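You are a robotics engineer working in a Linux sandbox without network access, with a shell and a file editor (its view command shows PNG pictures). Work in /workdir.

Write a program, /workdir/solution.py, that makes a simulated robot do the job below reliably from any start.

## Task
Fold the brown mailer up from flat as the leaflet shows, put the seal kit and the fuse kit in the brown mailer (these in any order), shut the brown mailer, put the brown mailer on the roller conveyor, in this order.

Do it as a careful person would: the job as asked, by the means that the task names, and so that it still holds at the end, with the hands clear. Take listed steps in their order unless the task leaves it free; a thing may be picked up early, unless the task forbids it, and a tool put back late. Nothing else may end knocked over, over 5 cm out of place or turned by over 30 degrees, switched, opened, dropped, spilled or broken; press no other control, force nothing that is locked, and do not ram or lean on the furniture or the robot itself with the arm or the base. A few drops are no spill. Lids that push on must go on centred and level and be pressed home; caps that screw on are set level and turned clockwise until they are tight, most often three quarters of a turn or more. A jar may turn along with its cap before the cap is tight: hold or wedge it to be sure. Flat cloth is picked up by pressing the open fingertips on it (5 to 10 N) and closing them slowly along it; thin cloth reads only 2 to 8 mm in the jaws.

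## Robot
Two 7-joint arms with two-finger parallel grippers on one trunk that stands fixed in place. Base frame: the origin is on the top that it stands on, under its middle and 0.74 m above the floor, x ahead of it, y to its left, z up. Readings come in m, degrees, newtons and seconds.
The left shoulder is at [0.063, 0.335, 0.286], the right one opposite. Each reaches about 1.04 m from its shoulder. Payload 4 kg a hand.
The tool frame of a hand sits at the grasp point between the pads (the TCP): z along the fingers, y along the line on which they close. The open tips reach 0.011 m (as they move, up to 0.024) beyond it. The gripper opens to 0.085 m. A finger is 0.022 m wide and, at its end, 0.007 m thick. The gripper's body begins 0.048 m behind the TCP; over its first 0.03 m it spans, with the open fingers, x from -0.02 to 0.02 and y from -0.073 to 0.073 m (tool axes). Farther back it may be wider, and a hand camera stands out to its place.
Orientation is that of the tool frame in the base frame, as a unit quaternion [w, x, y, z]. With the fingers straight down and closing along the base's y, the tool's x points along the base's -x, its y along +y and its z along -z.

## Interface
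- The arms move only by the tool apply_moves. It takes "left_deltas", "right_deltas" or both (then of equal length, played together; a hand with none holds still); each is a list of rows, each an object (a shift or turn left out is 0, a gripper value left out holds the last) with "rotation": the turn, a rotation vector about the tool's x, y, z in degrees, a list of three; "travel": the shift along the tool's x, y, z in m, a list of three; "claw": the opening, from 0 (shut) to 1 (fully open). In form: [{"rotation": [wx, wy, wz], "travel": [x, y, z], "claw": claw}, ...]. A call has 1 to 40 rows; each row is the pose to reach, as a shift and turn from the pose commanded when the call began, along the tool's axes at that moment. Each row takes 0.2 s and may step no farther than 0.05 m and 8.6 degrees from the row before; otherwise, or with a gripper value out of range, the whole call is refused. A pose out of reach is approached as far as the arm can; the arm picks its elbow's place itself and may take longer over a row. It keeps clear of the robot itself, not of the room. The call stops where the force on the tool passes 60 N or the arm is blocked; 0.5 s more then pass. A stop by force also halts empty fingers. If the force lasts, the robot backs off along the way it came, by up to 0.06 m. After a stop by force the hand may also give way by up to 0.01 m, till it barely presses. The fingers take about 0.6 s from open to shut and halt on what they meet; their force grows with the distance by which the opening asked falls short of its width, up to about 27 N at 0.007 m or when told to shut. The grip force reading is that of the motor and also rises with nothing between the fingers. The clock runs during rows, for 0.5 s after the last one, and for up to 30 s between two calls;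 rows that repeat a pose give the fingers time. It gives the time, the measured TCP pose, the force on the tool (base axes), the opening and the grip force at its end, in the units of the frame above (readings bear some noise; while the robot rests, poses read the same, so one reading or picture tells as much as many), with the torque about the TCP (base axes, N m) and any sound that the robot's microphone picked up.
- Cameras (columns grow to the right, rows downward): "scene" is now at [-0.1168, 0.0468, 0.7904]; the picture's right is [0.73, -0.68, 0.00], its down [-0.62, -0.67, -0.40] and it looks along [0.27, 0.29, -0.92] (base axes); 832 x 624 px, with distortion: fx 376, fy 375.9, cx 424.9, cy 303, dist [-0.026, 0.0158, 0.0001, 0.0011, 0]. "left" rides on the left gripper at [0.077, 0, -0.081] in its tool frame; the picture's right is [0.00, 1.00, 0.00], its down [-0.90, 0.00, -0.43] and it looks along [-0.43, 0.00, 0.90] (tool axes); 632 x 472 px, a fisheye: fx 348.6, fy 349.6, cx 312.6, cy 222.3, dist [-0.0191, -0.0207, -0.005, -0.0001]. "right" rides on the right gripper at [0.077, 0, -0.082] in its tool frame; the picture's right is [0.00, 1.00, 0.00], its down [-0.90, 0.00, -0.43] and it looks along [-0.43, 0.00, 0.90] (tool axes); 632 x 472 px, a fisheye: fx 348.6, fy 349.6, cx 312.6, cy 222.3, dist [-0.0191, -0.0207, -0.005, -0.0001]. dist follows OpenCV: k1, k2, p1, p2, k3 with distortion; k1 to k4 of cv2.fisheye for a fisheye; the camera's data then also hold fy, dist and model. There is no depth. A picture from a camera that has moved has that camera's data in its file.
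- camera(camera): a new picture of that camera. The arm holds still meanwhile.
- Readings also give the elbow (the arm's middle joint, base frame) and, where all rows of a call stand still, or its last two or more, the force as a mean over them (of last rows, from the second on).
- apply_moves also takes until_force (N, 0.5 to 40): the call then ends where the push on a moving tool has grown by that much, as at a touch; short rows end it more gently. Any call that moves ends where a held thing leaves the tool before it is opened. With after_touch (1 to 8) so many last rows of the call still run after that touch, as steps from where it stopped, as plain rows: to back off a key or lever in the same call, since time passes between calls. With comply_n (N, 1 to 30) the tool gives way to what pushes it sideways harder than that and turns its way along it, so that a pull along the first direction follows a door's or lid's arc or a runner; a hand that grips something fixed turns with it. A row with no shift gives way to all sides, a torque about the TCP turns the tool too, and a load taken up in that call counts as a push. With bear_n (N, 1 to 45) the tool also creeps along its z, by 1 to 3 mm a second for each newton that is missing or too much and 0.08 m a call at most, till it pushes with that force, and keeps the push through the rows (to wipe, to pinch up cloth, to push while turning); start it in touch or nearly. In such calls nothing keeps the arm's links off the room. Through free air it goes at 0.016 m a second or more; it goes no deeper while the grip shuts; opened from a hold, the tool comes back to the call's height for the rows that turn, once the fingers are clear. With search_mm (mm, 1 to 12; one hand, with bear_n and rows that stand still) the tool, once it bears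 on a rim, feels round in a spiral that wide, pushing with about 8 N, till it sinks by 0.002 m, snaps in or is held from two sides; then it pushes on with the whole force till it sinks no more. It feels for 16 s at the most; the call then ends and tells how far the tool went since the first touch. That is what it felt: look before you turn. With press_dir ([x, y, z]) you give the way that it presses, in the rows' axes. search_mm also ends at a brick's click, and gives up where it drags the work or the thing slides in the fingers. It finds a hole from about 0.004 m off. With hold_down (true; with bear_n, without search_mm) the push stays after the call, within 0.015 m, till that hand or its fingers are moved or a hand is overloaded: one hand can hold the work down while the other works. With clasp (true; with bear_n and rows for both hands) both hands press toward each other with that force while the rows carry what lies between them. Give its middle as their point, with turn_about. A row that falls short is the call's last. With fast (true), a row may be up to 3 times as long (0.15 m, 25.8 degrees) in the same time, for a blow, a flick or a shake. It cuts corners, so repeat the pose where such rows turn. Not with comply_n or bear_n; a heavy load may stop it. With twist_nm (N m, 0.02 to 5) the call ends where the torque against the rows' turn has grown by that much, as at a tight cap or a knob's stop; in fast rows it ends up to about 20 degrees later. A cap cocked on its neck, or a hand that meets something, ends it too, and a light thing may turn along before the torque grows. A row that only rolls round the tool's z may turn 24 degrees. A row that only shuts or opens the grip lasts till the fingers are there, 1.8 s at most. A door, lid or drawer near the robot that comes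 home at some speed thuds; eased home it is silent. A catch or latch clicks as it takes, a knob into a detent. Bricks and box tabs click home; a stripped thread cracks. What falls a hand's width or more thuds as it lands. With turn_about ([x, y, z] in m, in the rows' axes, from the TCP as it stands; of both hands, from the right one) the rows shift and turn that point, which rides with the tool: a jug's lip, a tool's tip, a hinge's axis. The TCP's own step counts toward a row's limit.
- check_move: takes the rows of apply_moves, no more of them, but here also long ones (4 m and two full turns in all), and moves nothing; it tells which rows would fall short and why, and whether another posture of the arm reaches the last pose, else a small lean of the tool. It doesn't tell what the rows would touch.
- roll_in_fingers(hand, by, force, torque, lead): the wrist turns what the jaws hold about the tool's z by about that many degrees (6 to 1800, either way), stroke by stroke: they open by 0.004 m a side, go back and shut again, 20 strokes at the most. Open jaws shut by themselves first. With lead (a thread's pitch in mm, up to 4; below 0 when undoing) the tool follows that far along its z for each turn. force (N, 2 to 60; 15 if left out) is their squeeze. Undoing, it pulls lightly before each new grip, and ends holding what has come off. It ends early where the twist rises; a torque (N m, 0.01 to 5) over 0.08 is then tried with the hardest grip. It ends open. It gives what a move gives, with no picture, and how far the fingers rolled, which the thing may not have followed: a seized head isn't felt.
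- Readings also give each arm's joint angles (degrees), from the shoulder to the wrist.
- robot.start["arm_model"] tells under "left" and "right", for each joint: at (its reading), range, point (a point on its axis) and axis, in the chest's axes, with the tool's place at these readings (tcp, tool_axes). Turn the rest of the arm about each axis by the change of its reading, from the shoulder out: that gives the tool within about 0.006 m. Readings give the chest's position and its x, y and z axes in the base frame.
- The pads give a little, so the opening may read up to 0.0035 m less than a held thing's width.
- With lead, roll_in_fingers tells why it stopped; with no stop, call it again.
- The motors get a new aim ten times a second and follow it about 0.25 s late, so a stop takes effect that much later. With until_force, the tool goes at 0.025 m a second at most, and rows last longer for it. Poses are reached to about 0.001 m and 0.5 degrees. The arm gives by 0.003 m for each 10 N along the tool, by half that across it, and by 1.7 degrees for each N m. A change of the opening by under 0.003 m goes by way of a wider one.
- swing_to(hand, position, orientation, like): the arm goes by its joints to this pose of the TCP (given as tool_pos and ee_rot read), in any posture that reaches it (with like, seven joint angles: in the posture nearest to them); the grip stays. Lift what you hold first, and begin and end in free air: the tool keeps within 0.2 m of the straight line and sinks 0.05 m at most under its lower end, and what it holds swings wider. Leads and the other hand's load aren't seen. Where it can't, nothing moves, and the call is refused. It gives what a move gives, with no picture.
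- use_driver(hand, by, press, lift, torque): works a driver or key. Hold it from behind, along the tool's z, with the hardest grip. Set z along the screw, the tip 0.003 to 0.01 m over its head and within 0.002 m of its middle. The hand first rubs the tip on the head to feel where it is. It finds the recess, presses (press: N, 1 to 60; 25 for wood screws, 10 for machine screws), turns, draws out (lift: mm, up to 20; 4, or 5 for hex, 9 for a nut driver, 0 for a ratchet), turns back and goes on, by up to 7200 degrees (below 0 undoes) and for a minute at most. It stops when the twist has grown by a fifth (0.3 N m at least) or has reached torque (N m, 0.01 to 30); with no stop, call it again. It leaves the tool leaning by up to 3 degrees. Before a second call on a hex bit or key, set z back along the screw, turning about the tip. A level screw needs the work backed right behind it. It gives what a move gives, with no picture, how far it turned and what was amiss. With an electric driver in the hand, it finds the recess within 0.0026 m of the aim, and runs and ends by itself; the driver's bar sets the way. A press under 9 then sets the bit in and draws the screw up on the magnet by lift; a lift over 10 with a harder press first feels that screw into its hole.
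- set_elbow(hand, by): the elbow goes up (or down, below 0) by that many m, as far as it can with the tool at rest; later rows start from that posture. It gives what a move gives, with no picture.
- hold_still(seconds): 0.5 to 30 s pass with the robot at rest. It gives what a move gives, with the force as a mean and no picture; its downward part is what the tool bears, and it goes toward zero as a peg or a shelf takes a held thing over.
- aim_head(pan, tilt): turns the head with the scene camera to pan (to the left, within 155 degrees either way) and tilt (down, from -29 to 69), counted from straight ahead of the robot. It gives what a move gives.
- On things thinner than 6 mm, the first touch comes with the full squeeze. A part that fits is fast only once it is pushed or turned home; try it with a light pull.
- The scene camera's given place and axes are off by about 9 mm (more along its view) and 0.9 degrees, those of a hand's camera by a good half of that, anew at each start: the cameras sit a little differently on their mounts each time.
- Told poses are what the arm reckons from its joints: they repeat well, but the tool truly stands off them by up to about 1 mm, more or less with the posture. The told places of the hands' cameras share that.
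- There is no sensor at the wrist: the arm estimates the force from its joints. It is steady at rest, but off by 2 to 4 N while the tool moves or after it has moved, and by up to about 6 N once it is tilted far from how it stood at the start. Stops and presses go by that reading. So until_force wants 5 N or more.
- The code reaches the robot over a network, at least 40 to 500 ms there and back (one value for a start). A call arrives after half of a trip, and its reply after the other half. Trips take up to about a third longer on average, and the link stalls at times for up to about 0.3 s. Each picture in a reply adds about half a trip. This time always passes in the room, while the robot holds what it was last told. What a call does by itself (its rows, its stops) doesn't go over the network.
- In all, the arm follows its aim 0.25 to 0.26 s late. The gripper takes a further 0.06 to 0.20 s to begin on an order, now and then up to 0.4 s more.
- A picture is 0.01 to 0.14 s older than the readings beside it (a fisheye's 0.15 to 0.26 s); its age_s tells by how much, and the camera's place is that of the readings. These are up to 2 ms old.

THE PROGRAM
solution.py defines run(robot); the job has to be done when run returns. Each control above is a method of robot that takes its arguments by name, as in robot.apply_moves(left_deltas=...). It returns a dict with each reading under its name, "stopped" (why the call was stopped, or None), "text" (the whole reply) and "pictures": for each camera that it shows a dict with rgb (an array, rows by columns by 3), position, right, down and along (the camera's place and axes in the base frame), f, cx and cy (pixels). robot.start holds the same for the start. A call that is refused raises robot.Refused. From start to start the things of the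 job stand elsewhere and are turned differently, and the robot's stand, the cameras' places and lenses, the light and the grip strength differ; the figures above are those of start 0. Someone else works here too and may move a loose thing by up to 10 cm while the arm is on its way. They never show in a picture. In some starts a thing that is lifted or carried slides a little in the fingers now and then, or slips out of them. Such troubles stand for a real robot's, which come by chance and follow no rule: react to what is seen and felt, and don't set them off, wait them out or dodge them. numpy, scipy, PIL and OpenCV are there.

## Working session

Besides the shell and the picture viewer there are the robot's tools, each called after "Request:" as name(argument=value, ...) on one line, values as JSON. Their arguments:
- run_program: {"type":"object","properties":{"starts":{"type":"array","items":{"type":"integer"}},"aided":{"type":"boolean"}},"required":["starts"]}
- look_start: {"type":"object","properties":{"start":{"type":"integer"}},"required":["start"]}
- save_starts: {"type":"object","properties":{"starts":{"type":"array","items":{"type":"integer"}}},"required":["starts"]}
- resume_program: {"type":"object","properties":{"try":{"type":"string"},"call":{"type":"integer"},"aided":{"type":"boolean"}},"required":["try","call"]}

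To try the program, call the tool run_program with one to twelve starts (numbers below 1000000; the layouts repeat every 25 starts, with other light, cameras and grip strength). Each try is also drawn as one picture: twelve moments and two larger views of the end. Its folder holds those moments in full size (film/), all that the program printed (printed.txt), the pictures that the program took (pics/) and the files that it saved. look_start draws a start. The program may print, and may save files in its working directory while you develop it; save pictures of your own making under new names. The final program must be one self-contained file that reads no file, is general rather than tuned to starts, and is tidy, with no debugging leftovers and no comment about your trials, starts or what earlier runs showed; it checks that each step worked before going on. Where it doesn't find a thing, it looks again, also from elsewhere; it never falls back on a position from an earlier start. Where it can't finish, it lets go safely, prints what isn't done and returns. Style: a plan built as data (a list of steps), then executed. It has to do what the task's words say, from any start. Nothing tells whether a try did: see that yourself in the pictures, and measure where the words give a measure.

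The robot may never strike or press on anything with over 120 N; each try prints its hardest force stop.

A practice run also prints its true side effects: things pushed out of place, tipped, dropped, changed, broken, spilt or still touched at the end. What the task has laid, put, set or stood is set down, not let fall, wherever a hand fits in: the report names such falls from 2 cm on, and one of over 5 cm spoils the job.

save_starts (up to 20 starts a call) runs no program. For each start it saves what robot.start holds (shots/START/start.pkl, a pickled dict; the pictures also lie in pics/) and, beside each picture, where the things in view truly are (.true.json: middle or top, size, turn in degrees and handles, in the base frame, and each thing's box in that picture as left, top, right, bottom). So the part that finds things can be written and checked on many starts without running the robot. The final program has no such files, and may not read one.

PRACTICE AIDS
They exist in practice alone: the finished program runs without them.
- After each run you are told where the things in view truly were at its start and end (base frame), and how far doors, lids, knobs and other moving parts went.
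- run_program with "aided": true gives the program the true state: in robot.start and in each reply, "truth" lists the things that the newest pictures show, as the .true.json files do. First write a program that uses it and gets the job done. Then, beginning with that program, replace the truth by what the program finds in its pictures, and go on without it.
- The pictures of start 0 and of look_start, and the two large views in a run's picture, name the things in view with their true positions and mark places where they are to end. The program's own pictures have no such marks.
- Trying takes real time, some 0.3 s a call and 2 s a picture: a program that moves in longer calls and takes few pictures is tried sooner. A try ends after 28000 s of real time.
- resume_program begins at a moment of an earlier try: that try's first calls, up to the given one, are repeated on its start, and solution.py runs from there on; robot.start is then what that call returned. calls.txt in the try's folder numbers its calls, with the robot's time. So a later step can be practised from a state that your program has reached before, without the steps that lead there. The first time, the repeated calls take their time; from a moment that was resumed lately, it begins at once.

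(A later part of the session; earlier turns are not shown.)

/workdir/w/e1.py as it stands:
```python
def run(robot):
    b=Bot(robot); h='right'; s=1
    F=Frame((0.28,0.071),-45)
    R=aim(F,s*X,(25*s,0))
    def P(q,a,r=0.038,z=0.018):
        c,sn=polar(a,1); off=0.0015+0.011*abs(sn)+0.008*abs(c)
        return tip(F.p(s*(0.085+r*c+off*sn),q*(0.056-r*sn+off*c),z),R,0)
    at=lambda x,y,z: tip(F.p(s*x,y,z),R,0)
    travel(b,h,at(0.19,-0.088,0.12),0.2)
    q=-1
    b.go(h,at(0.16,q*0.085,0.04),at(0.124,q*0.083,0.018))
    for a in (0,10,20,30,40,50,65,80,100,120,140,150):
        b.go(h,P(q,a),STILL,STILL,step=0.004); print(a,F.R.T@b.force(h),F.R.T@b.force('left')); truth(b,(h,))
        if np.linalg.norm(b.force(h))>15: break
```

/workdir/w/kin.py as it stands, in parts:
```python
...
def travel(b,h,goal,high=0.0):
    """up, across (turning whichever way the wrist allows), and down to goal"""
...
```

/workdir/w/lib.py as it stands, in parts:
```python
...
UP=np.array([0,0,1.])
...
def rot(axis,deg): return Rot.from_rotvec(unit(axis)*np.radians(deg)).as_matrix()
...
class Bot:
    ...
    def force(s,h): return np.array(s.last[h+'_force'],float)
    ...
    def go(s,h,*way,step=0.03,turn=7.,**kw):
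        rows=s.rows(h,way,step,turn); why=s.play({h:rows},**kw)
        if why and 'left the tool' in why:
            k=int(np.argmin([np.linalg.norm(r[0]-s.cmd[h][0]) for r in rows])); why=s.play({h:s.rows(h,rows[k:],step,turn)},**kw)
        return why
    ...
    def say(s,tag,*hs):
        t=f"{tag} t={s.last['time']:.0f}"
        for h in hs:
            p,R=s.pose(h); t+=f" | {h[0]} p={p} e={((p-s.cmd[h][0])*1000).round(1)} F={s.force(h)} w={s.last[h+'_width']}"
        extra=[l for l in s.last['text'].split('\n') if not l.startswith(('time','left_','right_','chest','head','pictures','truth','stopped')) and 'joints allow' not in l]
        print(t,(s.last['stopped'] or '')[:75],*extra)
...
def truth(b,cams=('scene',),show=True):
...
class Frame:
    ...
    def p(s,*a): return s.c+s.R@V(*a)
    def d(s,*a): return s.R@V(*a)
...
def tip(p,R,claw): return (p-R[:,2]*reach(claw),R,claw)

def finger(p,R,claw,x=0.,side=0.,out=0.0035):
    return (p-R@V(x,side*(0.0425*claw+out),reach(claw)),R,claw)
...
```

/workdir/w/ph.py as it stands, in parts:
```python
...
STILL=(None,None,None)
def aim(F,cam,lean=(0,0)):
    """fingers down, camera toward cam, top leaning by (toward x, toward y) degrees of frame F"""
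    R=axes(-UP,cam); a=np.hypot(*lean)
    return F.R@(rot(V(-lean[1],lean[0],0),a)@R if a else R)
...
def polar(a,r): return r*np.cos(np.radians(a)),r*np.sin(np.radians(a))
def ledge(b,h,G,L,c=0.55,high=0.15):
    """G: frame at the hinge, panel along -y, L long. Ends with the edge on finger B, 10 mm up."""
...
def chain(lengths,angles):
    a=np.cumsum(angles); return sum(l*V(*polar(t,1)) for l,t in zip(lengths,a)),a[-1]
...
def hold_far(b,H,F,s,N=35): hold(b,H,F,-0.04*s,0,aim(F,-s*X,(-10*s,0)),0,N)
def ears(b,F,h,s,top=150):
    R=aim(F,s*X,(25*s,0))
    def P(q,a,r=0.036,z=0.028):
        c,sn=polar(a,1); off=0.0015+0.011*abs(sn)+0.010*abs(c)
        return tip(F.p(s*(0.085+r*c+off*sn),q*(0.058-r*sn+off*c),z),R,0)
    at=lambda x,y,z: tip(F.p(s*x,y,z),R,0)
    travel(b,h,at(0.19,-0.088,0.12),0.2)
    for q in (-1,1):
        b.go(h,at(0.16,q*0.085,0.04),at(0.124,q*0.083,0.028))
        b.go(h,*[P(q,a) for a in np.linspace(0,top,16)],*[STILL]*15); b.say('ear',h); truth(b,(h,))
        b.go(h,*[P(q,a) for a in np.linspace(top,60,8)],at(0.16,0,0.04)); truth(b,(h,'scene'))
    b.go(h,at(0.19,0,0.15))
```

View /workdir/w/a.png

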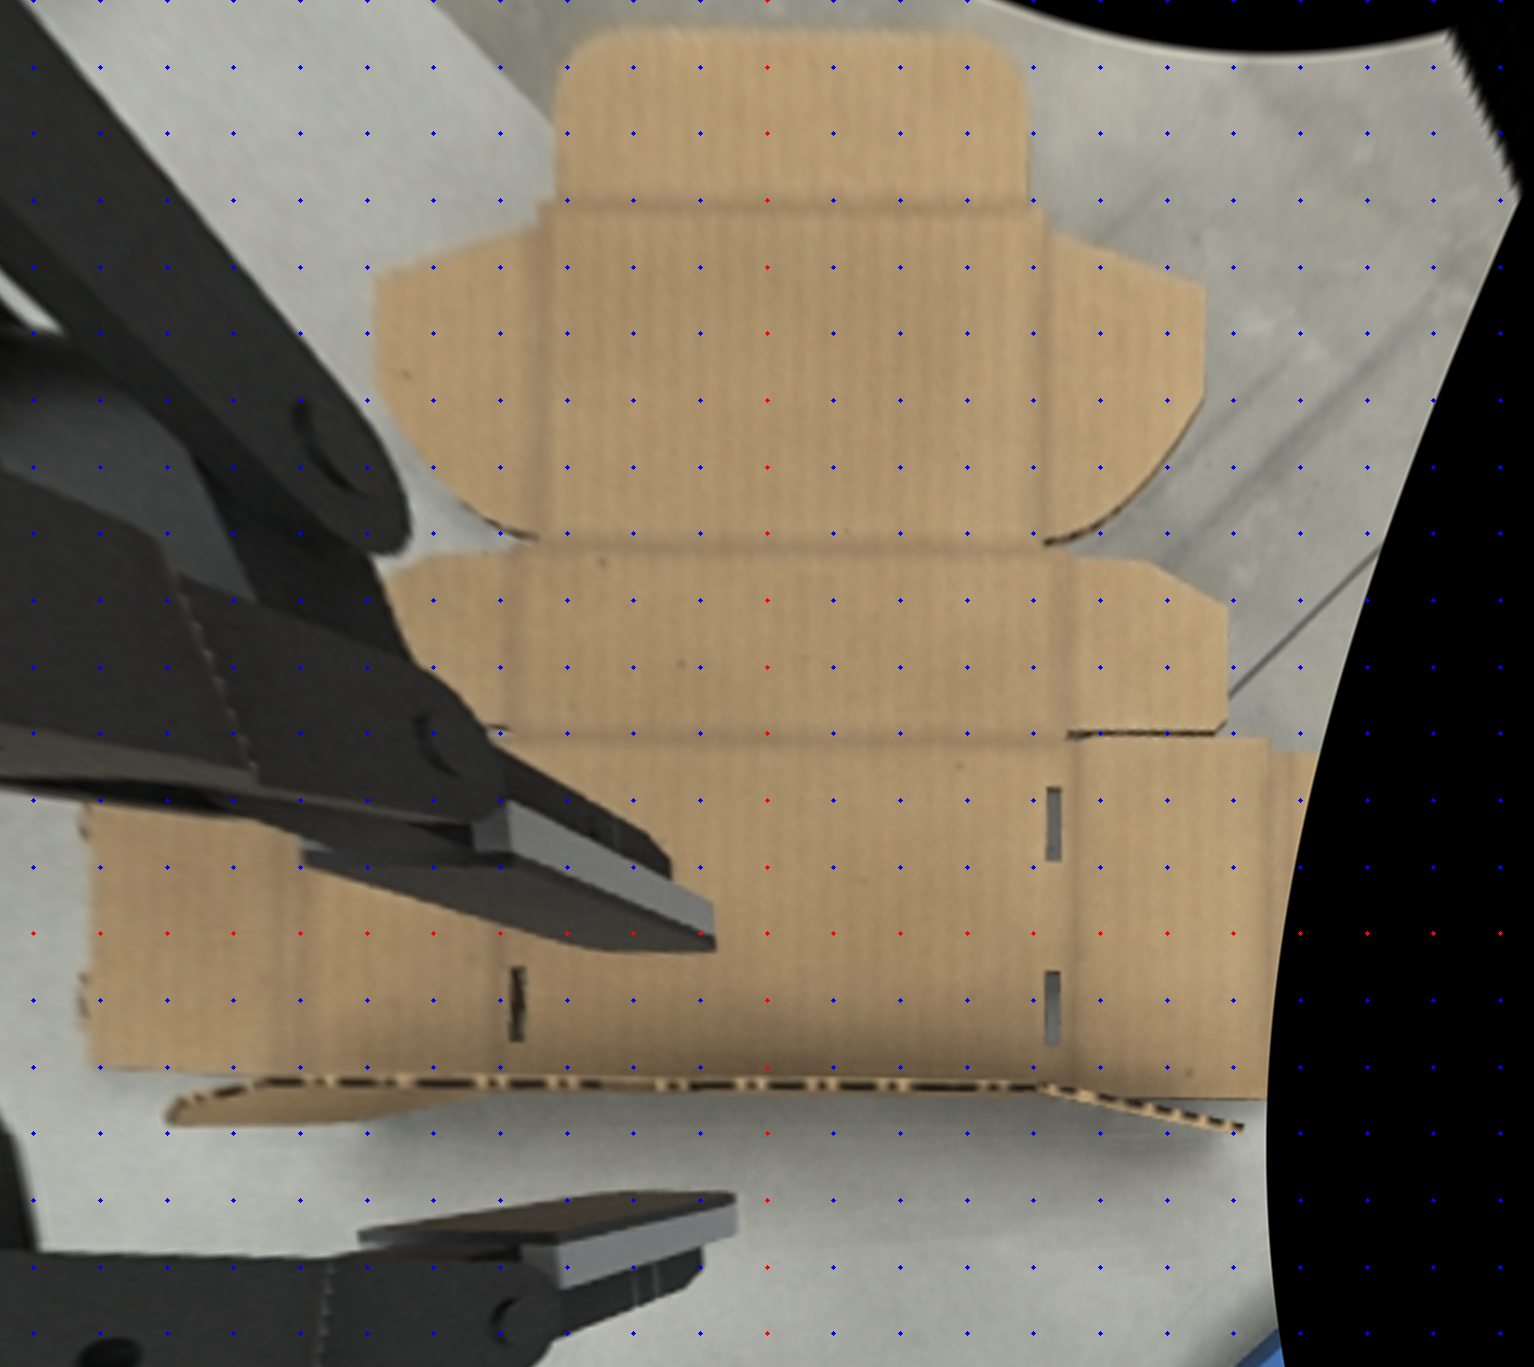

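```bash
cd /workdir
python3 - <<'E'
s=open('w/ph.py').read()
i=s.index('def ears')
s=s[:i]+'''def ears(b,F,h,s,top=155):
    R=aim(F,s*X,(25*s,0))
    def P(q,a,r=0.038,z=0.013):
        c,sn=polar(a,1); off=0.0015+0.011*abs(sn)+0.008*abs(c)
        return tip(F.p(s*(0.085+r*c+off*sn),q*(0.056-r*sn+off*c),z),R,0)
    at=lambda x,y,z: tip(F.p(s*x,y,z),R,0)
    travel(b,h,at(0.19,-0.088,0.12),0.2)
    for q in (-1,1):
        b.go(h,at(0.16,q*0.085,0.03),at(0.124,q*0.083,0.013))
        b.go(h,*[P(q,a) for a in np.linspace(0,top,20)],*[STILL]*15); b.say('ear',h); truth(b,(h,))
        b.go(h,*[P(q,a) for a in np.linspace(top,60,8)],at(0.16,0,0.03)); truth(b,(h,))
def side_up(b,F,h,s):
    G=Frame(F.p(0.088*s,0,0),F.yaw+90*s); L=0.1235; c=0.55
    R0,A,half=ledge(b,h,G,L,c,0.05)
    def Q(a):
        t=min(1,a/20); lean=min(a*0.5,15)
        R=rot(G.d(1,0,0),lean)@rot(UP,-6*(1-t))@rot(G.d(0,-1,0),9*(1-t))@R0
        y,z=polar(a,L-0.003*(1-t)); return finger(G.p(-half,-y,z+0.0015)+R[:,2]*0.012,R,c,-0.011,-A)
    b.go(h,*[Q(a) for a in (8,12,16,20,30,40,50,60,70)],step=0.008,turn=3); b.say('70',h); truth(b,(h,))
    R=rot(G.d(1,0,0),15)@R0
    def P(o,f,d=0.047):
        (y,z),a=chain((0.059,0.0067,d),(o,f/2,f/2)); dz,dy=polar(a,0.0015)
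        return finger(G.p(0,-y-dy,0.0015+z-dz),R,c,-0.011,0)
    for o,f in ((80,0),(90,0),(93,10),(93,25),(93,45),(93,70),(92,90),(90,105)):
        b.go(h,P(o,f),STILL,STILL,step=0.004); print(o,f,G.R.T@b.force(h)); truth(b,(h,))
'''
open('w/ph.py','w').write(s)
open('w/e1.py','w').write('''def run(robot):
    b=Bot(robot); F=Frame((0.28,0.071),-45)
    ears(b,F,'right',1)
    side_up(b,F,'right',1)
''')
E
w/mk
```

```text
(no output)
```

Request:
resume_program(try="016_start22", call=73, aided=true)

```text
start 22: the program ran to its end; ended at 210 s after 36 calls; force stops 0; side effects: mailer is still touched; mailer right inner is still touched; picture: runs/018_start22/film.png
truly, at the start (base frame, m): brown mailer middle [0.217, 0.152, 0.002], turned 112.0 degrees; seal kit middle [0.292, -0.174, 0.009], turned -92.0 degrees; brown mailer inside top [0.214, 0.15, 0.003], turned 112.0 degrees; fuse kit middle [0.153, -0.103, 0.009], turned -75.0 degrees; roller conveyor top [0.135, 0.575, 0.05], turned 90.0 degrees; brown mailer left front ear middle [0.334, 0.081, 0.002], turned to -0.0 degrees (shut 90.0, open 0.0); brown mailer left wall top middle [0.273, 0.012, 0.002], turned to 0.0 degrees (shut 90.0, open 0.0); brown mailer left inner wall middle [0.285, -0.018, 0.002], turned to 0.0 degrees (shut 90.0, open 0.0); brown mailer left outer wall middle [0.261, 0.042, 0.002], turned to -0.0 degrees (shut 90.0, open 0.0); brown mailer front wall middle [0.295, 0.183, 0.002], turned to 0.0 degrees (shut 90.0, open 0.0); first dispatch roller middle [0.337, 0.575, 0.038], turned to 0.0 degrees (shut 0.0, open 360.0); second dispatch roller middle [0.306, 0.575, 0.038], turned to 0.0 degrees (shut 0.0, open 360.0); third dispatch roller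 middle [0.275, 0.575, 0.038], turned to 0.0 degrees (shut 0.0, open 360.0); brown mailer left back ear middle [0.181, 0.02, 0.002], turned to 0.0 degrees (shut 90.0, open 0.0); fourth dispatch roller middle [0.244, 0.575, 0.038], turned to 0.0 degrees (shut 0.0, open 360.0); fifth dispatch roller middle [0.213, 0.575, 0.038], turned to 0.0 degrees (shut 0.0, open 360.0)
truly, at the end (base frame, m): brown mailer middle [0.28, 0.071, 0.002], turned -45.0 degrees; seal kit middle [0.292, -0.174, 0.009], turned -92.0 degrees; brown mailer inside top [0.283, 0.073, 0.003], turned -45.0 degrees; fuse kit middle [0.132, -0.109, 0.009], turned -48.0 degrees; roller conveyor top [0.135, 0.575, 0.05], turned 90.0 degrees; brown mailer right inner wall middle [0.319, 0.032, 0.048], turned to 66.3 degrees (shut 90.0, open 0.0); brown mailer right wall top middle [0.338, 0.013, 0.062], turned to 53.5 degrees (shut 90.0, open 0.0); brown mailer right outer wall middle [0.341, 0.01, 0.031], turned to 94.2 degrees (shut 90.0, open 0.0); brown mailer right back ear middle [0.364, 0.044, 0.035], turned to 105.6 degrees (shut 90.0, open 0.0); brown mailer right front ear middle [0.308, -0.012, 0.034], turned to 107.2 degrees (shut 90.0, open 0.0); brown mailer back wall middle [0.324, 0.115, 0.03], turned to 72.9 degrees (shut 90.0, open 0.0); brown mailer left outer wall middle [0.196, 0.154, 0.002], turned to 0.1 degrees (shut 90.0, open 0.0); brown mailer front wall middle [0.237, 0.027, 0.03], turned to 76.1 degrees (shut 90.0, open 0.0); brown mailer left back ear middle [0.247, 0.191, 0.028], turned to -0.8 degrees (shut 90.0, open 0.0); brown mailer left front ear middle [0.157, 0.1, 0.028], turned to -11.1 degrees (shut 90.0, open 0.0); brown mailer left wall top middle [0.173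, 0.177, 0.002], turned to -0.0 degrees (shut 90.0, open 0.0)
truly, parts that move: brown mailer left front ear turns from 90 (shut) to 0 (open) degrees: -0 at the start, -11.1 to -0 on the way, -11.1 at the end; brown mailer left wall top turns from 90 (shut) to 0 (open) degrees: 0 at the start, 0 to 0 on the way, -0 at the end; brown mailer left inner wall turns from 90 (shut) to 0 (open) degrees: 0 at the start, 0 to 0 on the way, -0 at the end; brown mailer left outer wall turns from 90 (shut) to 0 (open) degrees: -0 at the start, -0 to 0.1 on the way, 0.1 at the end; brown mailer front wall turns from 90 (shut) to 0 (open) degrees: 0 at the start, 0 to 81.8 on the way, 76.1 at the end; first dispatch roller turns from 0 (shut) to 360 (open) degrees: 0 at the start, 0 to 0 on the way, 0 at the end; second dispatch roller turns from 0 (shut) to 360 (open) degrees: 0 at the start, 0 to 0 on the way, 0 at the end; third dispatch roller turns from 0 (shut) to 360 (open) degrees: 0 at the start, 0 to 0 on the way, 0 at the end
ear t=162 | r p=[0.3079 0.0039 0.0357] e=[ 0.6 -0.4  0.7] F=[0.2 0.8 2.2] w=0.0 
   T [0.28, 0.071, 0.002] -45.0 0 B=76 F=76 LBe=-1 LFe=-11 Lo=0 Lt=0 RBe=-1 RFe=151 Ri=-0 Ro=0 Rt=-0
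   T [0.28, 0.071, 0.002] -45.0 0 B=76 F=76 LBe=-1 LFe=-11 Lo=0 Lt=0 RBe=-1 RFe=85 Ri=-0 Ro=0 Rt=-0
ear t=174 | r p=[0.3474 0.0428 0.0351] e=[ 0.7 -0.9  0.1] F=[-1.1  0.  -0.1] w=0.0 
   T [0.28, 0.071, 0.002] -45.0 0 B=73 F=76 LBe=-1 LFe=-11 Lo=0 Lt=0 RBe=148 RFe=85 Rw=1 Ro=0 Rt=-0
   T [0.28, 0.071, 0.002] -45.0 0 B=73 F=76 LBe=-1 LFe=-11 Lo=0 Lt=0 RBe=84 RFe=85 Ri=-0 Ro=0 Rt=-0
touch t=184 | r p=[ 0.4456 -0.0931  0.0188] e=[-0.2 -0.1  0.1] F=[1.2 0.4 1.1] w=0.0464 
edge t=186 | r p=[ 0.4417 -0.0889  0.022 ] e=[ 3.6 -3.7  0.8] F=[ 4.7 -4.7  0.2] w=0.0464 
ledge t=189 | r p=[ 0.4376 -0.0925  0.0266] e=[ 4.6 -3.4  0.5] F=[ 5.8 -5.3 -0.3] w=0.0464 
70 t=194 | r p=[ 0.3817 -0.0302  0.1245] e=[0.3 0.2 0.5] F=[ 1.2  1.1 -0.9] w=0.0468 
   T [0.28, 0.071, 0.002] -45.0 0 B=73 F=76 LBe=-1 LFe=-11 Lo=0 Lt=-0 RBe=84 RFe=85 Ri=7 Ro=63 Rt=10
80 0 [-0.9899  0.4243 -1.3   ]
   T [0.28, 0.071, 0.002] -45.0 0 B=73 F=76 LBe=-1 LFe=-11 Lo=0 Lt=-0 RBe=84 RFe=85 Ri=6 Ro=73 Rt=9
90 0 [ 0.3536 -0.9192  0.    ]
   T [0.28, 0.071, 0.002] -45.0 0 B=73 F=76 LBe=-1 LFe=-11 Lo=0 Lt=-0 RBe=87 RFe=87 Ri=6 Ro=83 Rt=9
93 10 [ 0.0707 -0.0707  0.3   ]
   T [0.28, 0.071, 0.002] -45.0 0 B=73 F=76 LBe=-1 LFe=-11 Lo=0 Lt=-0 RBe=90 RFe=90 Ri=6 Ro=90 Rt=9
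93 25 [-0.2121 -0.495  -2.4   ]
   T [0.28, 0.071, 0.002] -45.0 0 B=73 F=76 LBe=-1 LFe=-11 Lo=0 Lt=-0 RBe=99 RFe=101 Ri=11 Ro=93 Rt=14
93 45 [-1.0607 -0.6364  0.9   ]
   T [0.28, 0.071, 0.002] -45.0 0 B=73 F=76 LBe=-1 LFe=-11 Lo=0 Lt=-0 RBe=104 RFe=107 Ri=14 Ro=94 Rt=28
93 70 [-1.0607 -1.4849  0.6   ]
   T [0.28, 0.071, 0.002] -45.0 0 B=73 F=76 LBe=-1 LFe=-11 Lo=0 Lt=-0 RBe=106 RFe=107 Ri=14 Ro=94 Rt=52
92 90 [-2.2627 -0.1414  2.    ]
   T [0.28, 0.071, 0.002] -45.0 0 B=73 F=76 LBe=-1 LFe=-11 Lo=0 Lt=-0 RBe=107 RFe=105 Ri=34 Ro=94 Rt=62
90 105 [-2.4749  0.2121  4.3   ]
   T [0.28, 0.071, 0.002] -45.0 0 B=73 F=76 LBe=-1 LFe=-11 Lo=0 Lt=-0 RBe=106 RFe=107 Ri=66 Ro=94 Rt=54
```

```bash
cd /workdir
cat >> w/ph.py <<'E'
def roll_point(o,f,d):
    (y,z),a=chain((0.059,0.0067,d),(o,f/2,f/2)); dz,dy=polar(a,0.0015); return 0.088+y+dy,0.0015+z-dz
def side_in(b,F,h,s):
    def P(o,f,lean,outer=None,d=0.04,lift=0.):
        x,z=roll_point(o,f,d); R=aim(F,-Y,(lean*s,0)); A=np.sign(R[:,1]@F.d(-s,0,0))
        w=0.06 if outer is None else max(0,(outer-x)/np.cos(np.radians(lean)))
        return finger(F.p(s*(x+lift),0,z+lift),R,w/0.085,0,A,np.interp(o+f,(150,180),(0.007,0)))
    travel(b,h,P(45,50,15,lift=0.03),0.15)
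    b.go(h,P(45,50,15),P(60,60,15),P(75,70,15),P(88,80,15),P(92,92,15),step=0.008); truth(b,(h,))
    for f,lean,outer in ((105,14,0.093),(120,10,0.09),(135,6,0.0895),(150,3,0.089),(165,0,0.089),(175,0,0.089)):
        b.go(h,P(90,f,lean,outer),STILL,STILL,step=0.004); print(f,F.R.T@b.force(h),b.last[h+'_width'],b.last[h+'_gripper_force']); b.say('',h); truth(b,(h,))
    R=aim(F,-Y); p=F.p(s*0.0847,0,0.022)
    b.go(h,tip(p,R,0),STILL,STILL,STILL); b.say('pinch',h); truth(b,(h,))
    b.go(h,tip(p,R,0.4),STILL,STILL); b.go(h,tip(p+0.1*UP,R,0.4)); truth(b,(h,'scene'))
E
cat > w/e1.py <<'E'
def run(robot):
    b=Bot(robot); F=Frame((0.28,0.071),-45); h='right'
    p=b.cmd[h][0]
    b.go(h,(p+F.d(0,0,0.03),None,None),(p+F.d(0.04,0,0.06),None,None),(p+F.d(0.1,0,0.06),None,None),step=0.01); truth(b,(h,))
    side_in(b,F,h,1)
E
w/mk; tail -3 runs/018_start22/calls.txt
```

```text
107 208.6 s camera
108 210.2 s apply_moves
109 210.3 s camera
```

Request:
resume_program(try="018_start22", call=108, aided=true)

```text
start 22: the program ran to its end; ended at 237 s after 23 calls; force stops 0; side effects: mailer is still touched; picture: runs/019_start22/film.png
truly, at the start (base frame, m): brown mailer middle [0.217, 0.152, 0.002], turned 112.0 degrees; seal kit middle [0.292, -0.174, 0.009], turned -92.0 degrees; brown mailer inside top [0.214, 0.15, 0.003], turned 112.0 degrees; fuse kit middle [0.153, -0.103, 0.009], turned -75.0 degrees; roller conveyor top [0.135, 0.575, 0.05], turned 90.0 degrees; brown mailer left front ear middle [0.334, 0.081, 0.002], turned to -0.0 degrees (shut 90.0, open 0.0); brown mailer left wall top middle [0.273, 0.012, 0.002], turned to 0.0 degrees (shut 90.0, open 0.0); brown mailer left inner wall middle [0.285, -0.018,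 0.002], turned to 0.0 degrees (shut 90.0, open 0.0); brown mailer left outer wall middle [0.261, 0.042, 0.002], turned to -0.0 degrees (shut 90.0, open 0.0); brown mailer front wall middle [0.295, 0.183, 0.002], turned to 0.0 degrees (shut 90.0, open 0.0); first dispatch roller middle [0.337, 0.575, 0.038], turned to 0.0 degrees (shut 0.0, open 360.0); second dispatch roller middle [0.306, 0.575, 0.038], turned to 0.0 degrees (shut 0.0, open 360.0); third dispatch roller middle [0.275, 0.575, 0.038], turned to 0.0 degrees (shut 0.0, open 360.0); brown mailer left back ear middle [0.181, 0.02, 0.002], turned to 0.0 degrees (shut 90.0, open 0.0); fourth dispatch roller middle [0.244, 0.575, 0.038], turned to 0.0 degrees (shut 0.0, open 360.0); fifth dispatch roller middle [0.213, 0.575, 0.038], turned to 0.0 degrees (shut 0.0, open 360.0)
truly, at the end (base frame, m): brown mailer middle [0.281, 0.07, 0.002], turned -45.0 degrees; seal kit middle [0.292, -0.174, 0.009], turned -92.0 degrees; brown mailer inside top [0.283, 0.073, 0.003], turned -45.0 degrees; fuse kit middle [0.132, -0.109, 0.009], turned -48.0 degrees; roller conveyor top [0.135, 0.575, 0.05], turned 90.0 degrees; brown mailer right inner wall middle [0.351, 0.0, 0.07], turned to 65.4 degrees (shut 90.0, open 0.0); brown mailer back wall middle [0.324, 0.114, 0.03], turned to 74.8 degrees (shut 90.0, open 0.0); brown mailer front wall middle [0.238, 0.027, 0.03], turned to 76.9 degrees (shut 90.0, open 0.0); brown mailer left outer wall middle [0.197, 0.153, 0.002], turned to 0.1 degrees (shut 90.0, open 0.0); brown mailer left back ear middle [0.247, 0.19, 0.029], turned to -0.8 degrees (shut 90.0, open 0.0); brown mailer left front ear middle [0.158, 0.1, 0.028], turned to -11.0 degrees (shut 90.0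, open 0.0); brown mailer right wall top middle [0.368, -0.017, 0.053], turned to 30.7 degrees (shut 90.0, open 0.0); brown mailer left wall top middle [0.174, 0.176, 0.002], turned to -0.0 degrees (shut 90.0, open 0.0); brown mailer right lid wing middle [0.423, 0.074, 0.099], turned to 0.9 degrees (shut 90.0, open 0.0); brown mailer right front ear middle [0.316, -0.018, 0.034], turned to 85.4 degrees (shut 90.0, open 0.0); brown mailer right back ear middle [0.37, 0.036, 0.035], turned to 83.8 degrees (shut 90.0, open 0.0)
truly, parts that move: brown mailer left front ear turns from 90 (shut) to 0 (open) degrees: -0 at the start, -11.1 to -0 on the way, -11 at the end; brown mailer left wall top turns from 90 (shut) to 0 (open) degrees: 0 at the start, 0 to 0 on the way, -0 at the end; brown mailer left inner wall turns from 90 (shut) to 0 (open) degrees: 0 at the start, 0 to 0 on the way, -0 at the end; brown mailer left outer wall turns from 90 (shut) to 0 (open) degrees: -0 at the start, -0 to 0.1 on the way, 0.1 at the end; brown mailer front wall turns from 90 (shut) to 0 (open) degrees: 0 at the start, 0 to 81.8 on the way, 76.9 at the end; first dispatch roller turns from 0 (shut) to 360 (open) degrees: 0 at the start, 0 to 0 on the way, 0 at the end; second dispatch roller turns from 0 (shut) to 360 (open) degrees: 0 at the start, 0 to 0 on the way, 0 at the end; third dispatch roller turns from 0 (shut) to 360 (open) degrees: 0 at the start, 0 to 0 on the way, 0 at the end
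   T [0.28, 0.07, 0.002] -45.0 0 B=73 F=76 LBe=-1 LFe=-11 Lo=0 Lt=-0 RBe=84 RFe=85 Ri=32 Ro=54 Rt=31
   T [0.28, 0.07, 0.002] -45.0 0 B=73 F=76 LBe=-1 LFe=-11 Lo=0 Lt=-0 RBe=90 RFe=89 Ri=50 Ro=88 Rt=48
105 [0.0707 0.3536 2.    ] 0.0507 0.0
 t=224 | r p=[0.3315 0.0182 0.0671] e=[-0.4 -0.9 -2.8] F=[0.3 0.2 2. ] w=0.0507 
   T [0.28, 0.07, 0.002] -45.0 0 B=73 F=76 LBe=-1 LFe=-11 Lo=0 Lt=-0 RBe=88 RFe=88 Ri=55 Ro=86 Rt=55
120 [ 1.2021 -0.2121  2.8   ] 0.0445 0.7
 t=225 | r p=[0.3314 0.0188 0.061 ] e=[ 0.3 -1.1 -2.1] F=[ 0.7 -1.   2.8] w=0.0445 
   T [0.28, 0.07, 0.002] -45.0 0 B=73 F=76 LBe=-1 LFe=-11 Lo=0 Lt=-0 RBe=91 RFe=90 Ri=65 Ro=88 Rt=57
135 [ 0.2121 -0.2121  3.6   ] 0.0378 1.3
 t=226 | r p=[0.3322 0.0183 0.055 ] e=[ 0.3 -0.8 -1.8] F=[ 0.  -0.3  3.6] w=0.0378 
   T [0.28, 0.07, 0.002] -45.0 0 B=73 F=76 LBe=-1 LFe=-11 Lo=0 Lt=-0 RBe=90 RFe=89 Ri=84 Ro=88 Rt=52
150 [-0.8485 -0.1414  9.7   ] 0.0304 4.1
 t=229 | r p=[0.3344 0.0166 0.0525] e=[ 0.8 -0.8  1.1] F=[-0.7  0.5  9.7] w=0.0304 
   T [0.28, 0.07, 0.002] -45.0 0 B=73 F=76 LBe=-1 LFe=-11 Lo=0 Lt=-0 RBe=89 RFe=89 Ri=103 Ro=89 Rt=44
165 [-3.8184 -1.9799 14.1   ] 0.0265 25.2
 t=230 | r p=[0.3348 0.0164 0.0506] e=[-1.3  1.5  3.1] F=[-4.1  1.3 14.1] w=0.0265 
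   T [0.28, 0.07, 0.002] -45.0 0 B=73 F=76 LBe=-1 LFe=-11 Lo=0 Lt=-0 RBe=89 RFe=89 Ri=112 Ro=89 Rt=42
175 [-7.7782 -2.8284 18.6   ] 0.0254 22.1
 t=232 | r p=[0.3353 0.016  0.0501] e=[-3.2  3.5  4.5] F=[-7.5  3.5 18.6] w=0.0254 
   T [0.28, 0.07, 0.002] -45.0 0 B=74 F=76 LBe=-1 LFe=-11 Lo=0 Lt=-0 RBe=89 RFe=89 Ri=113 Ro=90 Rt=42
pinch t=233 | r p=[0.3357 0.0155 0.0494] e=[-4.2  4.4  3.2] F=[-6.7  6.8 13.8] w=0.0246 
   T [0.28, 0.07, 0.002] -45.0 0 B=74 F=77 LBe=-1 LFe=-11 Lo=0 Lt=-0 RBe=89 RFe=89 Ri=114 Ro=90 Rt=43
   T [0.281, 0.07, 0.002] -45.0 0 B=75 F=77 LBe=-1 LFe=-11 Lo=0 Lt=-0 RBe=84 RFe=85 Ri=65 Rw=1 Rt=31
```

```bash
cd /workdir; python3 - <<'E'
s=open('w/ph.py').read()
i=s.index('def side_in')
s=s[:i]+'''def side_in(b,F,h,s):
    def J(x,z,lean,w,out=0.):
        R=aim(F,-Y,(lean*s,0)); A=np.sign(R[:,1]@F.d(-s,0,0))
        return finger(F.p(s*x,0,z),R,w/0.085,0,A,out)
    def P(o,f,d=0.04,lift=0.):
        x,z=roll_point(o,f,d); return J(x+lift,z+lift,15,0.06,np.interp(o+f,(150,180),(0.007,0)))
    travel(b,h,P(45,50,lift=0.03),0.15)
    b.go(h,P(45,50),P(60,60),P(75,70,0.035),P(88,80,0.03),step=0.008); truth(b,(h,))
    for x,z,lean,outer in ((0.06,0.064,15,0.105),(0.068,0.062,15,0.094),(0.068,0.058,10,0.09),(0.068,0.052,6,0.0895),(0.068,0.044,3,0.0895),(0.069,0.034,0,0.0895),(0.071,0.024,0,0.0895),(0.076,0.02,0,0.0895)):
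        b.go(h,J(x,z,lean,outer-x),STILL,STILL,step=0.003); print(x,z,F.R.T@b.force(h),b.last[h+'_width'],b.last[h+'_gripper_force'],b.last['text'].count('click')); truth(b,(h,))
    R=aim(F,-Y); p=F.p(s*0.0847,0,0.02)
    b.go(h,tip(p,R,0),STILL,STILL,STILL); b.say('pinch',h); truth(b,(h,))
    b.go(h,tip(p,R,0.4),STILL,STILL); b.go(h,tip(p+0.1*UP,R,0.4)); truth(b,(h,'scene'))
'''
open('w/ph.py','w').write(s)
E
w/mk
```

```text
(no output)
```

Request:
resume_program(try="018_start22", call=108, aided=true)

```text
start 22: the program ran to its end; ended at 240 s after 27 calls; force stops 0; side effects: mailer is still touched; picture: runs/020_start22/film.png
truly, at the start (base frame, m): brown mailer middle [0.217, 0.152, 0.002], turned 112.0 degrees; seal kit middle [0.292, -0.174, 0.009], turned -92.0 degrees; brown mailer inside top [0.214, 0.15, 0.003], turned 112.0 degrees; fuse kit middle [0.153, -0.103, 0.009], turned -75.0 degrees; roller conveyor top [0.135, 0.575, 0.05], turned 90.0 degrees; brown mailer left front ear middle [0.334, 0.081, 0.002], turned to -0.0 degrees (shut 90.0, open 0.0); brown mailer left wall top middle [0.273, 0.012, 0.002], turned to 0.0 degrees (shut 90.0, open 0.0); brown mailer left inner wall middle [0.285, -0.018, 0.002], turned to 0.0 degrees (shut 90.0, open 0.0); brown mailer left outer wall middle [0.261, 0.042, 0.002], turned to -0.0 degrees (shut 90.0, open 0.0); brown mailer front wall middle [0.295, 0.183, 0.002], turned to 0.0 degrees (shut 90.0, open 0.0); first dispatch roller middle [0.337, 0.575, 0.038], turned to 0.0 degrees (shut 0.0, open 360.0); second dispatch roller middle [0.306, 0.575, 0.038], turned to 0.0 degrees (shut 0.0, open 360.0); third dispatch roller middle [0.275, 0.575, 0.038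], turned to 0.0 degrees (shut 0.0, open 360.0); brown mailer left back ear middle [0.181, 0.02, 0.002], turned to 0.0 degrees (shut 90.0, open 0.0); fourth dispatch roller middle [0.244, 0.575, 0.038], turned to 0.0 degrees (shut 0.0, open 360.0); fifth dispatch roller middle [0.213, 0.575, 0.038], turned to 0.0 degrees (shut 0.0, open 360.0)
truly, at the end (base frame, m): brown mailer middle [0.281, 0.07, 0.002], turned -45.0 degrees; seal kit middle [0.292, -0.174, 0.009], turned -92.0 degrees; brown mailer inside top [0.283, 0.073, 0.003], turned -45.0 degrees; fuse kit middle [0.132, -0.109, 0.009], turned -48.0 degrees; roller conveyor top [0.135, 0.575, 0.05], turned 90.0 degrees; brown mailer right inner wall middle [0.351, 0.001, 0.071], turned to 65.1 degrees (shut 90.0, open 0.0); brown mailer back wall middle [0.324, 0.114, 0.03], turned to 75.3 degrees (shut 90.0, open 0.0); brown mailer front wall middle [0.238, 0.027, 0.03], turned to 76.9 degrees (shut 90.0, open 0.0); brown mailer left outer wall middle [0.197, 0.153, 0.002], turned to 0.2 degrees (shut 90.0, open 0.0); brown mailer left back ear middle [0.247, 0.19, 0.029], turned to -0.8 degrees (shut 90.0, open 0.0); brown mailer left front ear middle [0.158, 0.1, 0.028], turned to -11.0 degrees (shut 90.0, open 0.0); brown mailer left wall top middle [0.173, 0.176, 0.002], turned to -0.0 degrees (shut 90.0, open 0.0); brown mailer right front ear middle [0.316, -0.017, 0.034], turned to 85.4 degrees (shut 90.0, open 0.0); brown mailer right lid wing middle [0.423, 0.074, 0.099], turned to 0.9 degrees (shut 90.0, open 0.0); brown mailer right back ear middle [0.37, 0.036, 0.035], turned to 83.8 degrees (shut 90.0, open 0.0); brown mailer right outer wall middle [0.356, -0.004, 0.025], turned to 53.8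 degrees (shut 90.0, open 0.0)
truly, parts that move: brown mailer left front ear turns from 90 (shut) to 0 (open) degrees: -0 at the start, -11.1 to -0 on the way, -11 at the end; brown mailer left wall top turns from 90 (shut) to 0 (open) degrees: 0 at the start, 0 to 0 on the way, -0 at the end; brown mailer left inner wall turns from 90 (shut) to 0 (open) degrees: 0 at the start, 0 to 0 on the way, 0 at the end; brown mailer left outer wall turns from 90 (shut) to 0 (open) degrees: -0 at the start, -0 to 0.2 on the way, 0.2 at the end; brown mailer front wall turns from 90 (shut) to 0 (open) degrees: 0 at the start, 0 to 76.9 on the way, 76.9 at the end; first dispatch roller turns from 0 (shut) to 360 (open) degrees: 0 at the start, 0 to 0 on the way, 0 at the end; second dispatch roller turns from 0 (shut) to 360 (open) degrees: 0 at the start, 0 to 0 on the way, 0 at the end; third dispatch roller turns from 0 (shut) to 360 (open) degrees: 0 at the start, 0 to 0 on the way, 0 at the end
   T [0.28, 0.07, 0.002] -45.0 0 B=73 F=76 LBe=-1 LFe=-11 Lo=0 Lt=-0 RBe=84 RFe=85 Ri=32 Ro=54 Rt=31
   T [0.28, 0.07, 0.002] -45.0 0 B=73 F=76 LBe=-1 LFe=-11 Lo=0 Lt=-0 RBe=87 RFe=88 Ri=45 Ro=84 Rt=46
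0.06 0.064 [ 0.5657 -0.8485  1.9   ] 0.0449 0.9 0
   T [0.28, 0.07, 0.002] -45.0 0 B=73 F=76 LBe=-1 LFe=-11 Lo=0 Lt=-0 RBe=86 RFe=87 Ri=53 Ro=82 Rt=54
0.068 0.062 [-0.9192 -0.6364 -0.5   ] 0.0273 2.6 0
   T [0.28, 0.07, 0.002] -45.0 0 B=73 F=76 LBe=-1 LFe=-11 Lo=0 Lt=-0 RBe=88 RFe=88 Ri=60 Ro=85 Rt=54
0.068 0.058 [ 2.5456 -2.4042  2.4   ] 0.0226 3.6 0
   T [0.28, 0.07, 0.002] -45.0 0 B=73 F=76 LBe=-1 LFe=-11 Lo=0 Lt=-0 RBe=94 RFe=92 Ri=64 Ro=89 Rt=57
0.068 0.052 [-1.4849 -1.3435  6.8   ] 0.0215 1.7 0
   T [0.28, 0.07, 0.002] -45.0 0 B=73 F=76 LBe=-1 LFe=-11 Lo=0 Lt=-0 RBe=96 RFe=95 Ri=77 Ro=91 Rt=53
0.068 0.044 [-0.9899 -1.5556 11.7   ] 0.0218 3.2 0
   T [0.28, 0.07, 0.002] -45.0 0 B=73 F=76 LBe=-1 LFe=-11 Lo=0 Lt=-0 RBe=96 RFe=95 Ri=93 Ro=91 Rt=48
0.069 0.034 [-1.5556 -3.3941 19.4   ] 0.023 6.6 0
   T [0.28, 0.07, 0.002] -45.0 0 B=73 F=76 LBe=-1 LFe=-11 Lo=0 Lt=-0 RBe=93 RFe=93 Ri=103 Ro=91 Rt=44
0.071 0.024 [-0.2828 -3.8184 30.7   ] 0.0226 12.6 0
   T [0.28, 0.07, 0.002] -45.0 0 B=74 F=76 LBe=-1 LFe=-11 Lo=0 Lt=-0 RBe=89 RFe=89 Ri=109 Ro=89 Rt=44
0.076 0.02 [-4.5255 -3.9598 35.9   ] 0.0207 23.6 0
   T [0.28, 0.07, 0.002] -45.0 0 B=74 F=76 LBe=-1 LFe=-11 Lo=0 Lt=-0 RBe=89 RFe=89 Ri=112 Ro=90 Rt=44
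pinch t=236 | r p=[0.3389 0.0158 0.0573] e=[-1.   4.7 13.1] F=[-5.5  2.1 35.5] w=0.0203 
   T [0.28, 0.07, 0.002] -45.0 0 B=75 F=77 LBe=-1 LFe=-11 Lo=0 Lt=-0 RBe=89 RFe=89 Ri=112 Ro=90 Rt=46
   T [0.281, 0.07, 0.002] -45.0 0 B=75 F=77 LBe=-1 LFe=-11 Lo=0 Lt=-0 RBe=84 RFe=85 Ri=65 Rw=1 Ro=54 Rt=31
```

```bash
cd /workdir; ls runs/020_start22/pics/*png | tr '\n' ' '; python3 - <<'E'
import glob
from PIL import Image
fs=sorted(glob.glob('/workdir/runs/020_start22/pics/*right.png'))
fs=[fs[i] for i in (1,3,5,7,9,11)]
W=Image.new('RGB',(660*3,600*2))
for j,f in enumerate(fs): W.paste(Image.open(f).convert('RGB').crop((150,60,480,360)).resize((660,600),Image.LANCZOS).point(lambda v:int(255*(v/255)**0.75)),((j%3)*660,(j//3)*600))
W.save('/workdir/w/a.png')
E
```

```text
runs/020_start22/pics/140_right.png runs/020_start22/pics/144_right.png runs/020_start22/pics/146_right.png runs/020_start22/pics/148_right.png runs/020_start22/pics/150_right.png runs/020_start22/pics/152_right.png runs/020_start22/pics/154_right.png runs/020_start22/pics/156_right.png runs/020_start22/pics/159_right.png runs/020_start22/pics/161_right.png runs/020_start22/pics/163_right.png runs/020_start22/pics/166_right.png runs/020_start22/pics/167_scene.png 
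```

View /workdir/w/a.png

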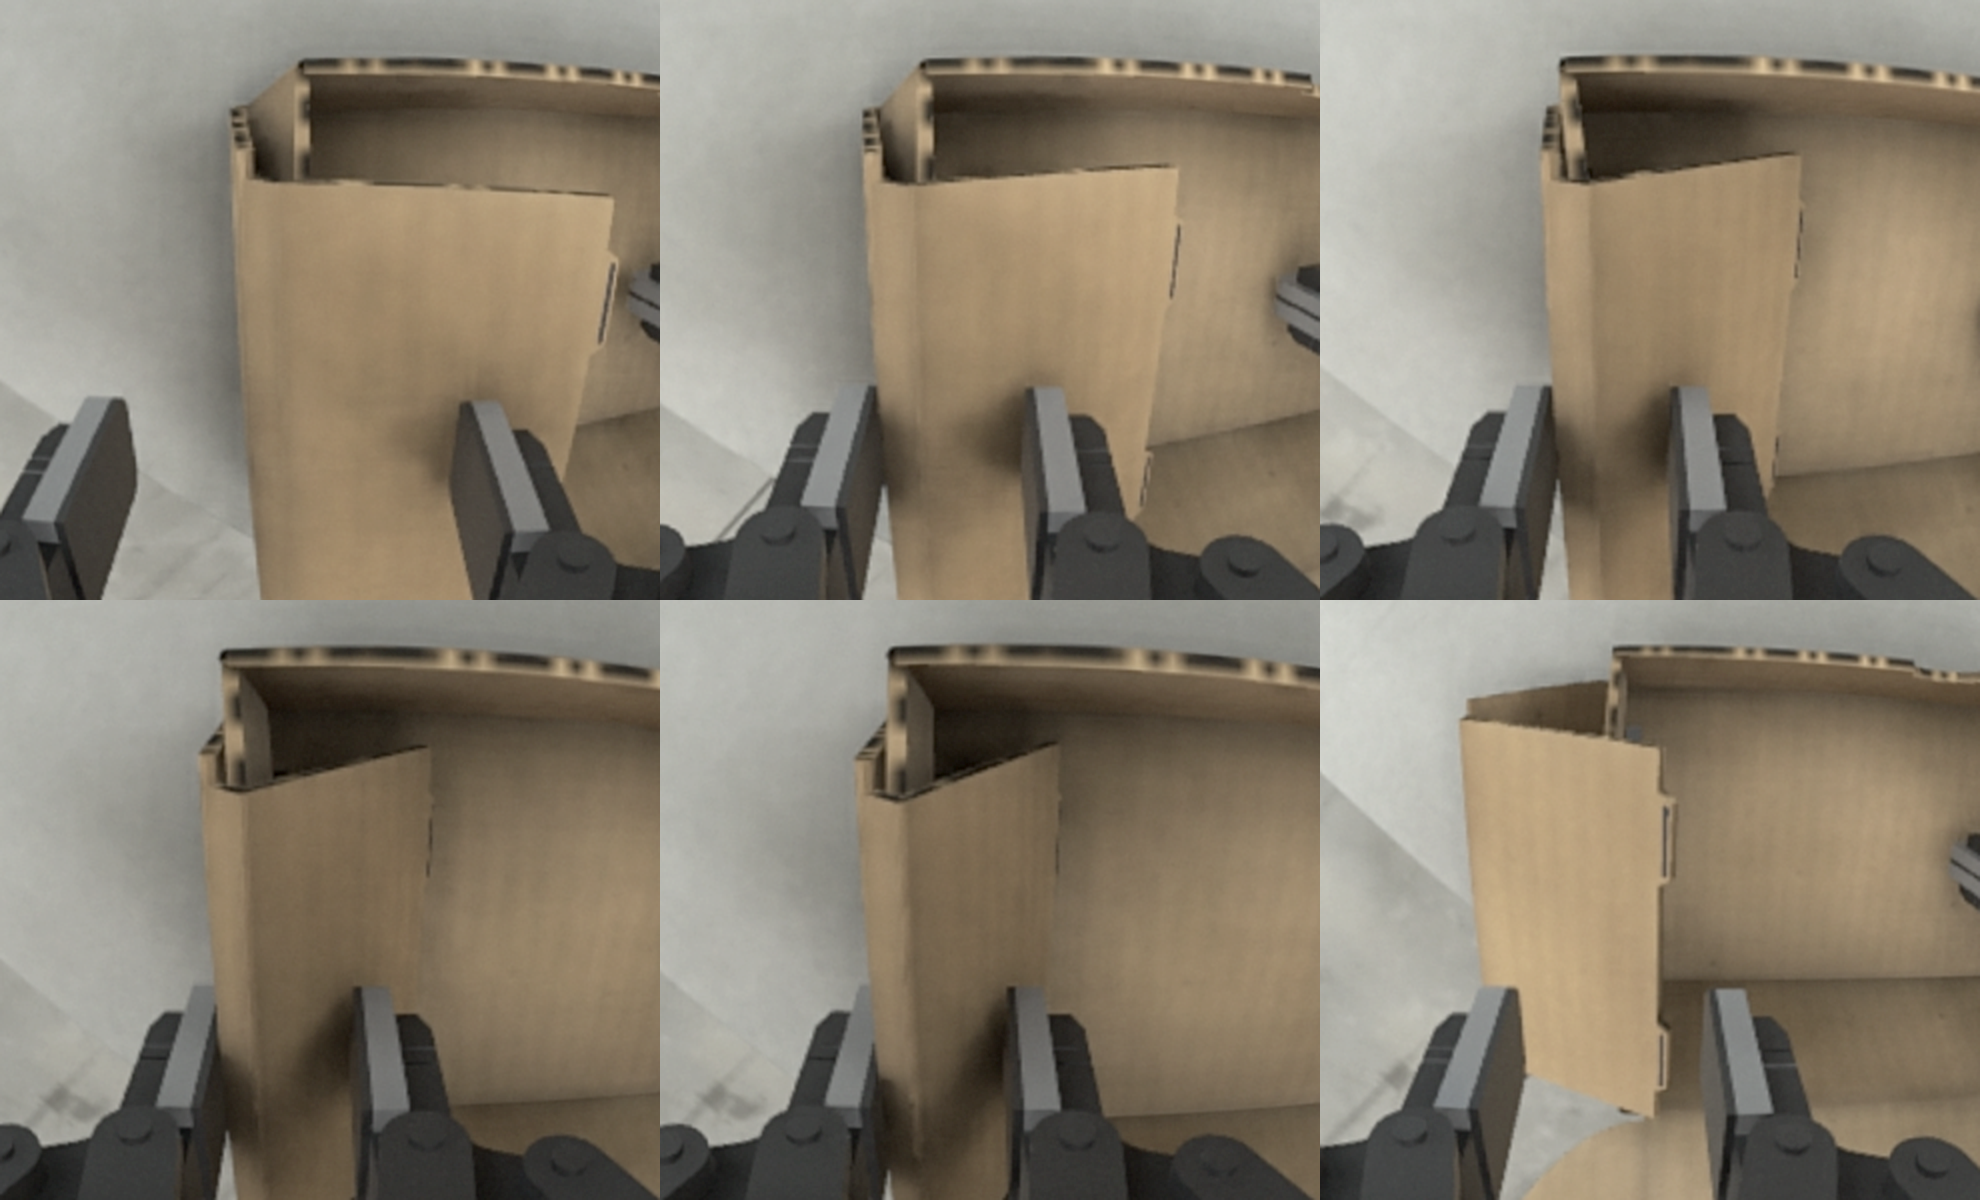

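```bash
cd /workdir
sed -n 12,24p runs/012_start22/calls.txt | tr '\n' ';'
cat > w/e1.py <<'E'
def run(robot):
    b=Bot(robot); F=Frame((0.217,0.152),112); h='left'
    G=Frame(F.p(0,-0.054,0),F.yaw); c=0.55; R=rot(G.d(1,0,0),22)@aim(G,-Y)
    def P(a,r=0.047):
        y,z=polar(a,r); dz,dy=polar(a,0.0015); return finger(G.p(0,-y-dy,0.0015+z-dz),R,c,-0.011,0)
    def ang():
        d=truth(b,(h,),False); return d['brown mailer front wall']['now'],d['brown mailer left front ear']['now']
    for top,T in ((152,0),(152,10),(152,30),(152,60),(152,120),(158,5),(158,60)):
        b.go(h,*[P(a) for a in np.linspace(80,top,10)])
        for _ in range(T//30): robot.hold_still(seconds=30)
        if T%30: robot.hold_still(seconds=T%30)
        A=ang(); f=b.force(h)
        b.go(h,*[P(a) for a in np.linspace(top,70,10)]); B=ang(); robot.hold_still(seconds=20); print(top,T,A,f,'->',B,ang())
E
w/mk
```

```text
12 23.6 s apply_moves;13 23.7 s camera;14 27.9 s apply_moves;15 28.0 s camera;16 36.1 s apply_moves;17 36.2 s camera;18 37.6 s apply_moves;19 39.4 s apply_moves;20 39.4 s camera;21 40.7 s apply_moves;22 41.7 s apply_moves;23 43.1 s apply_moves;24 43.2 s camera;
```

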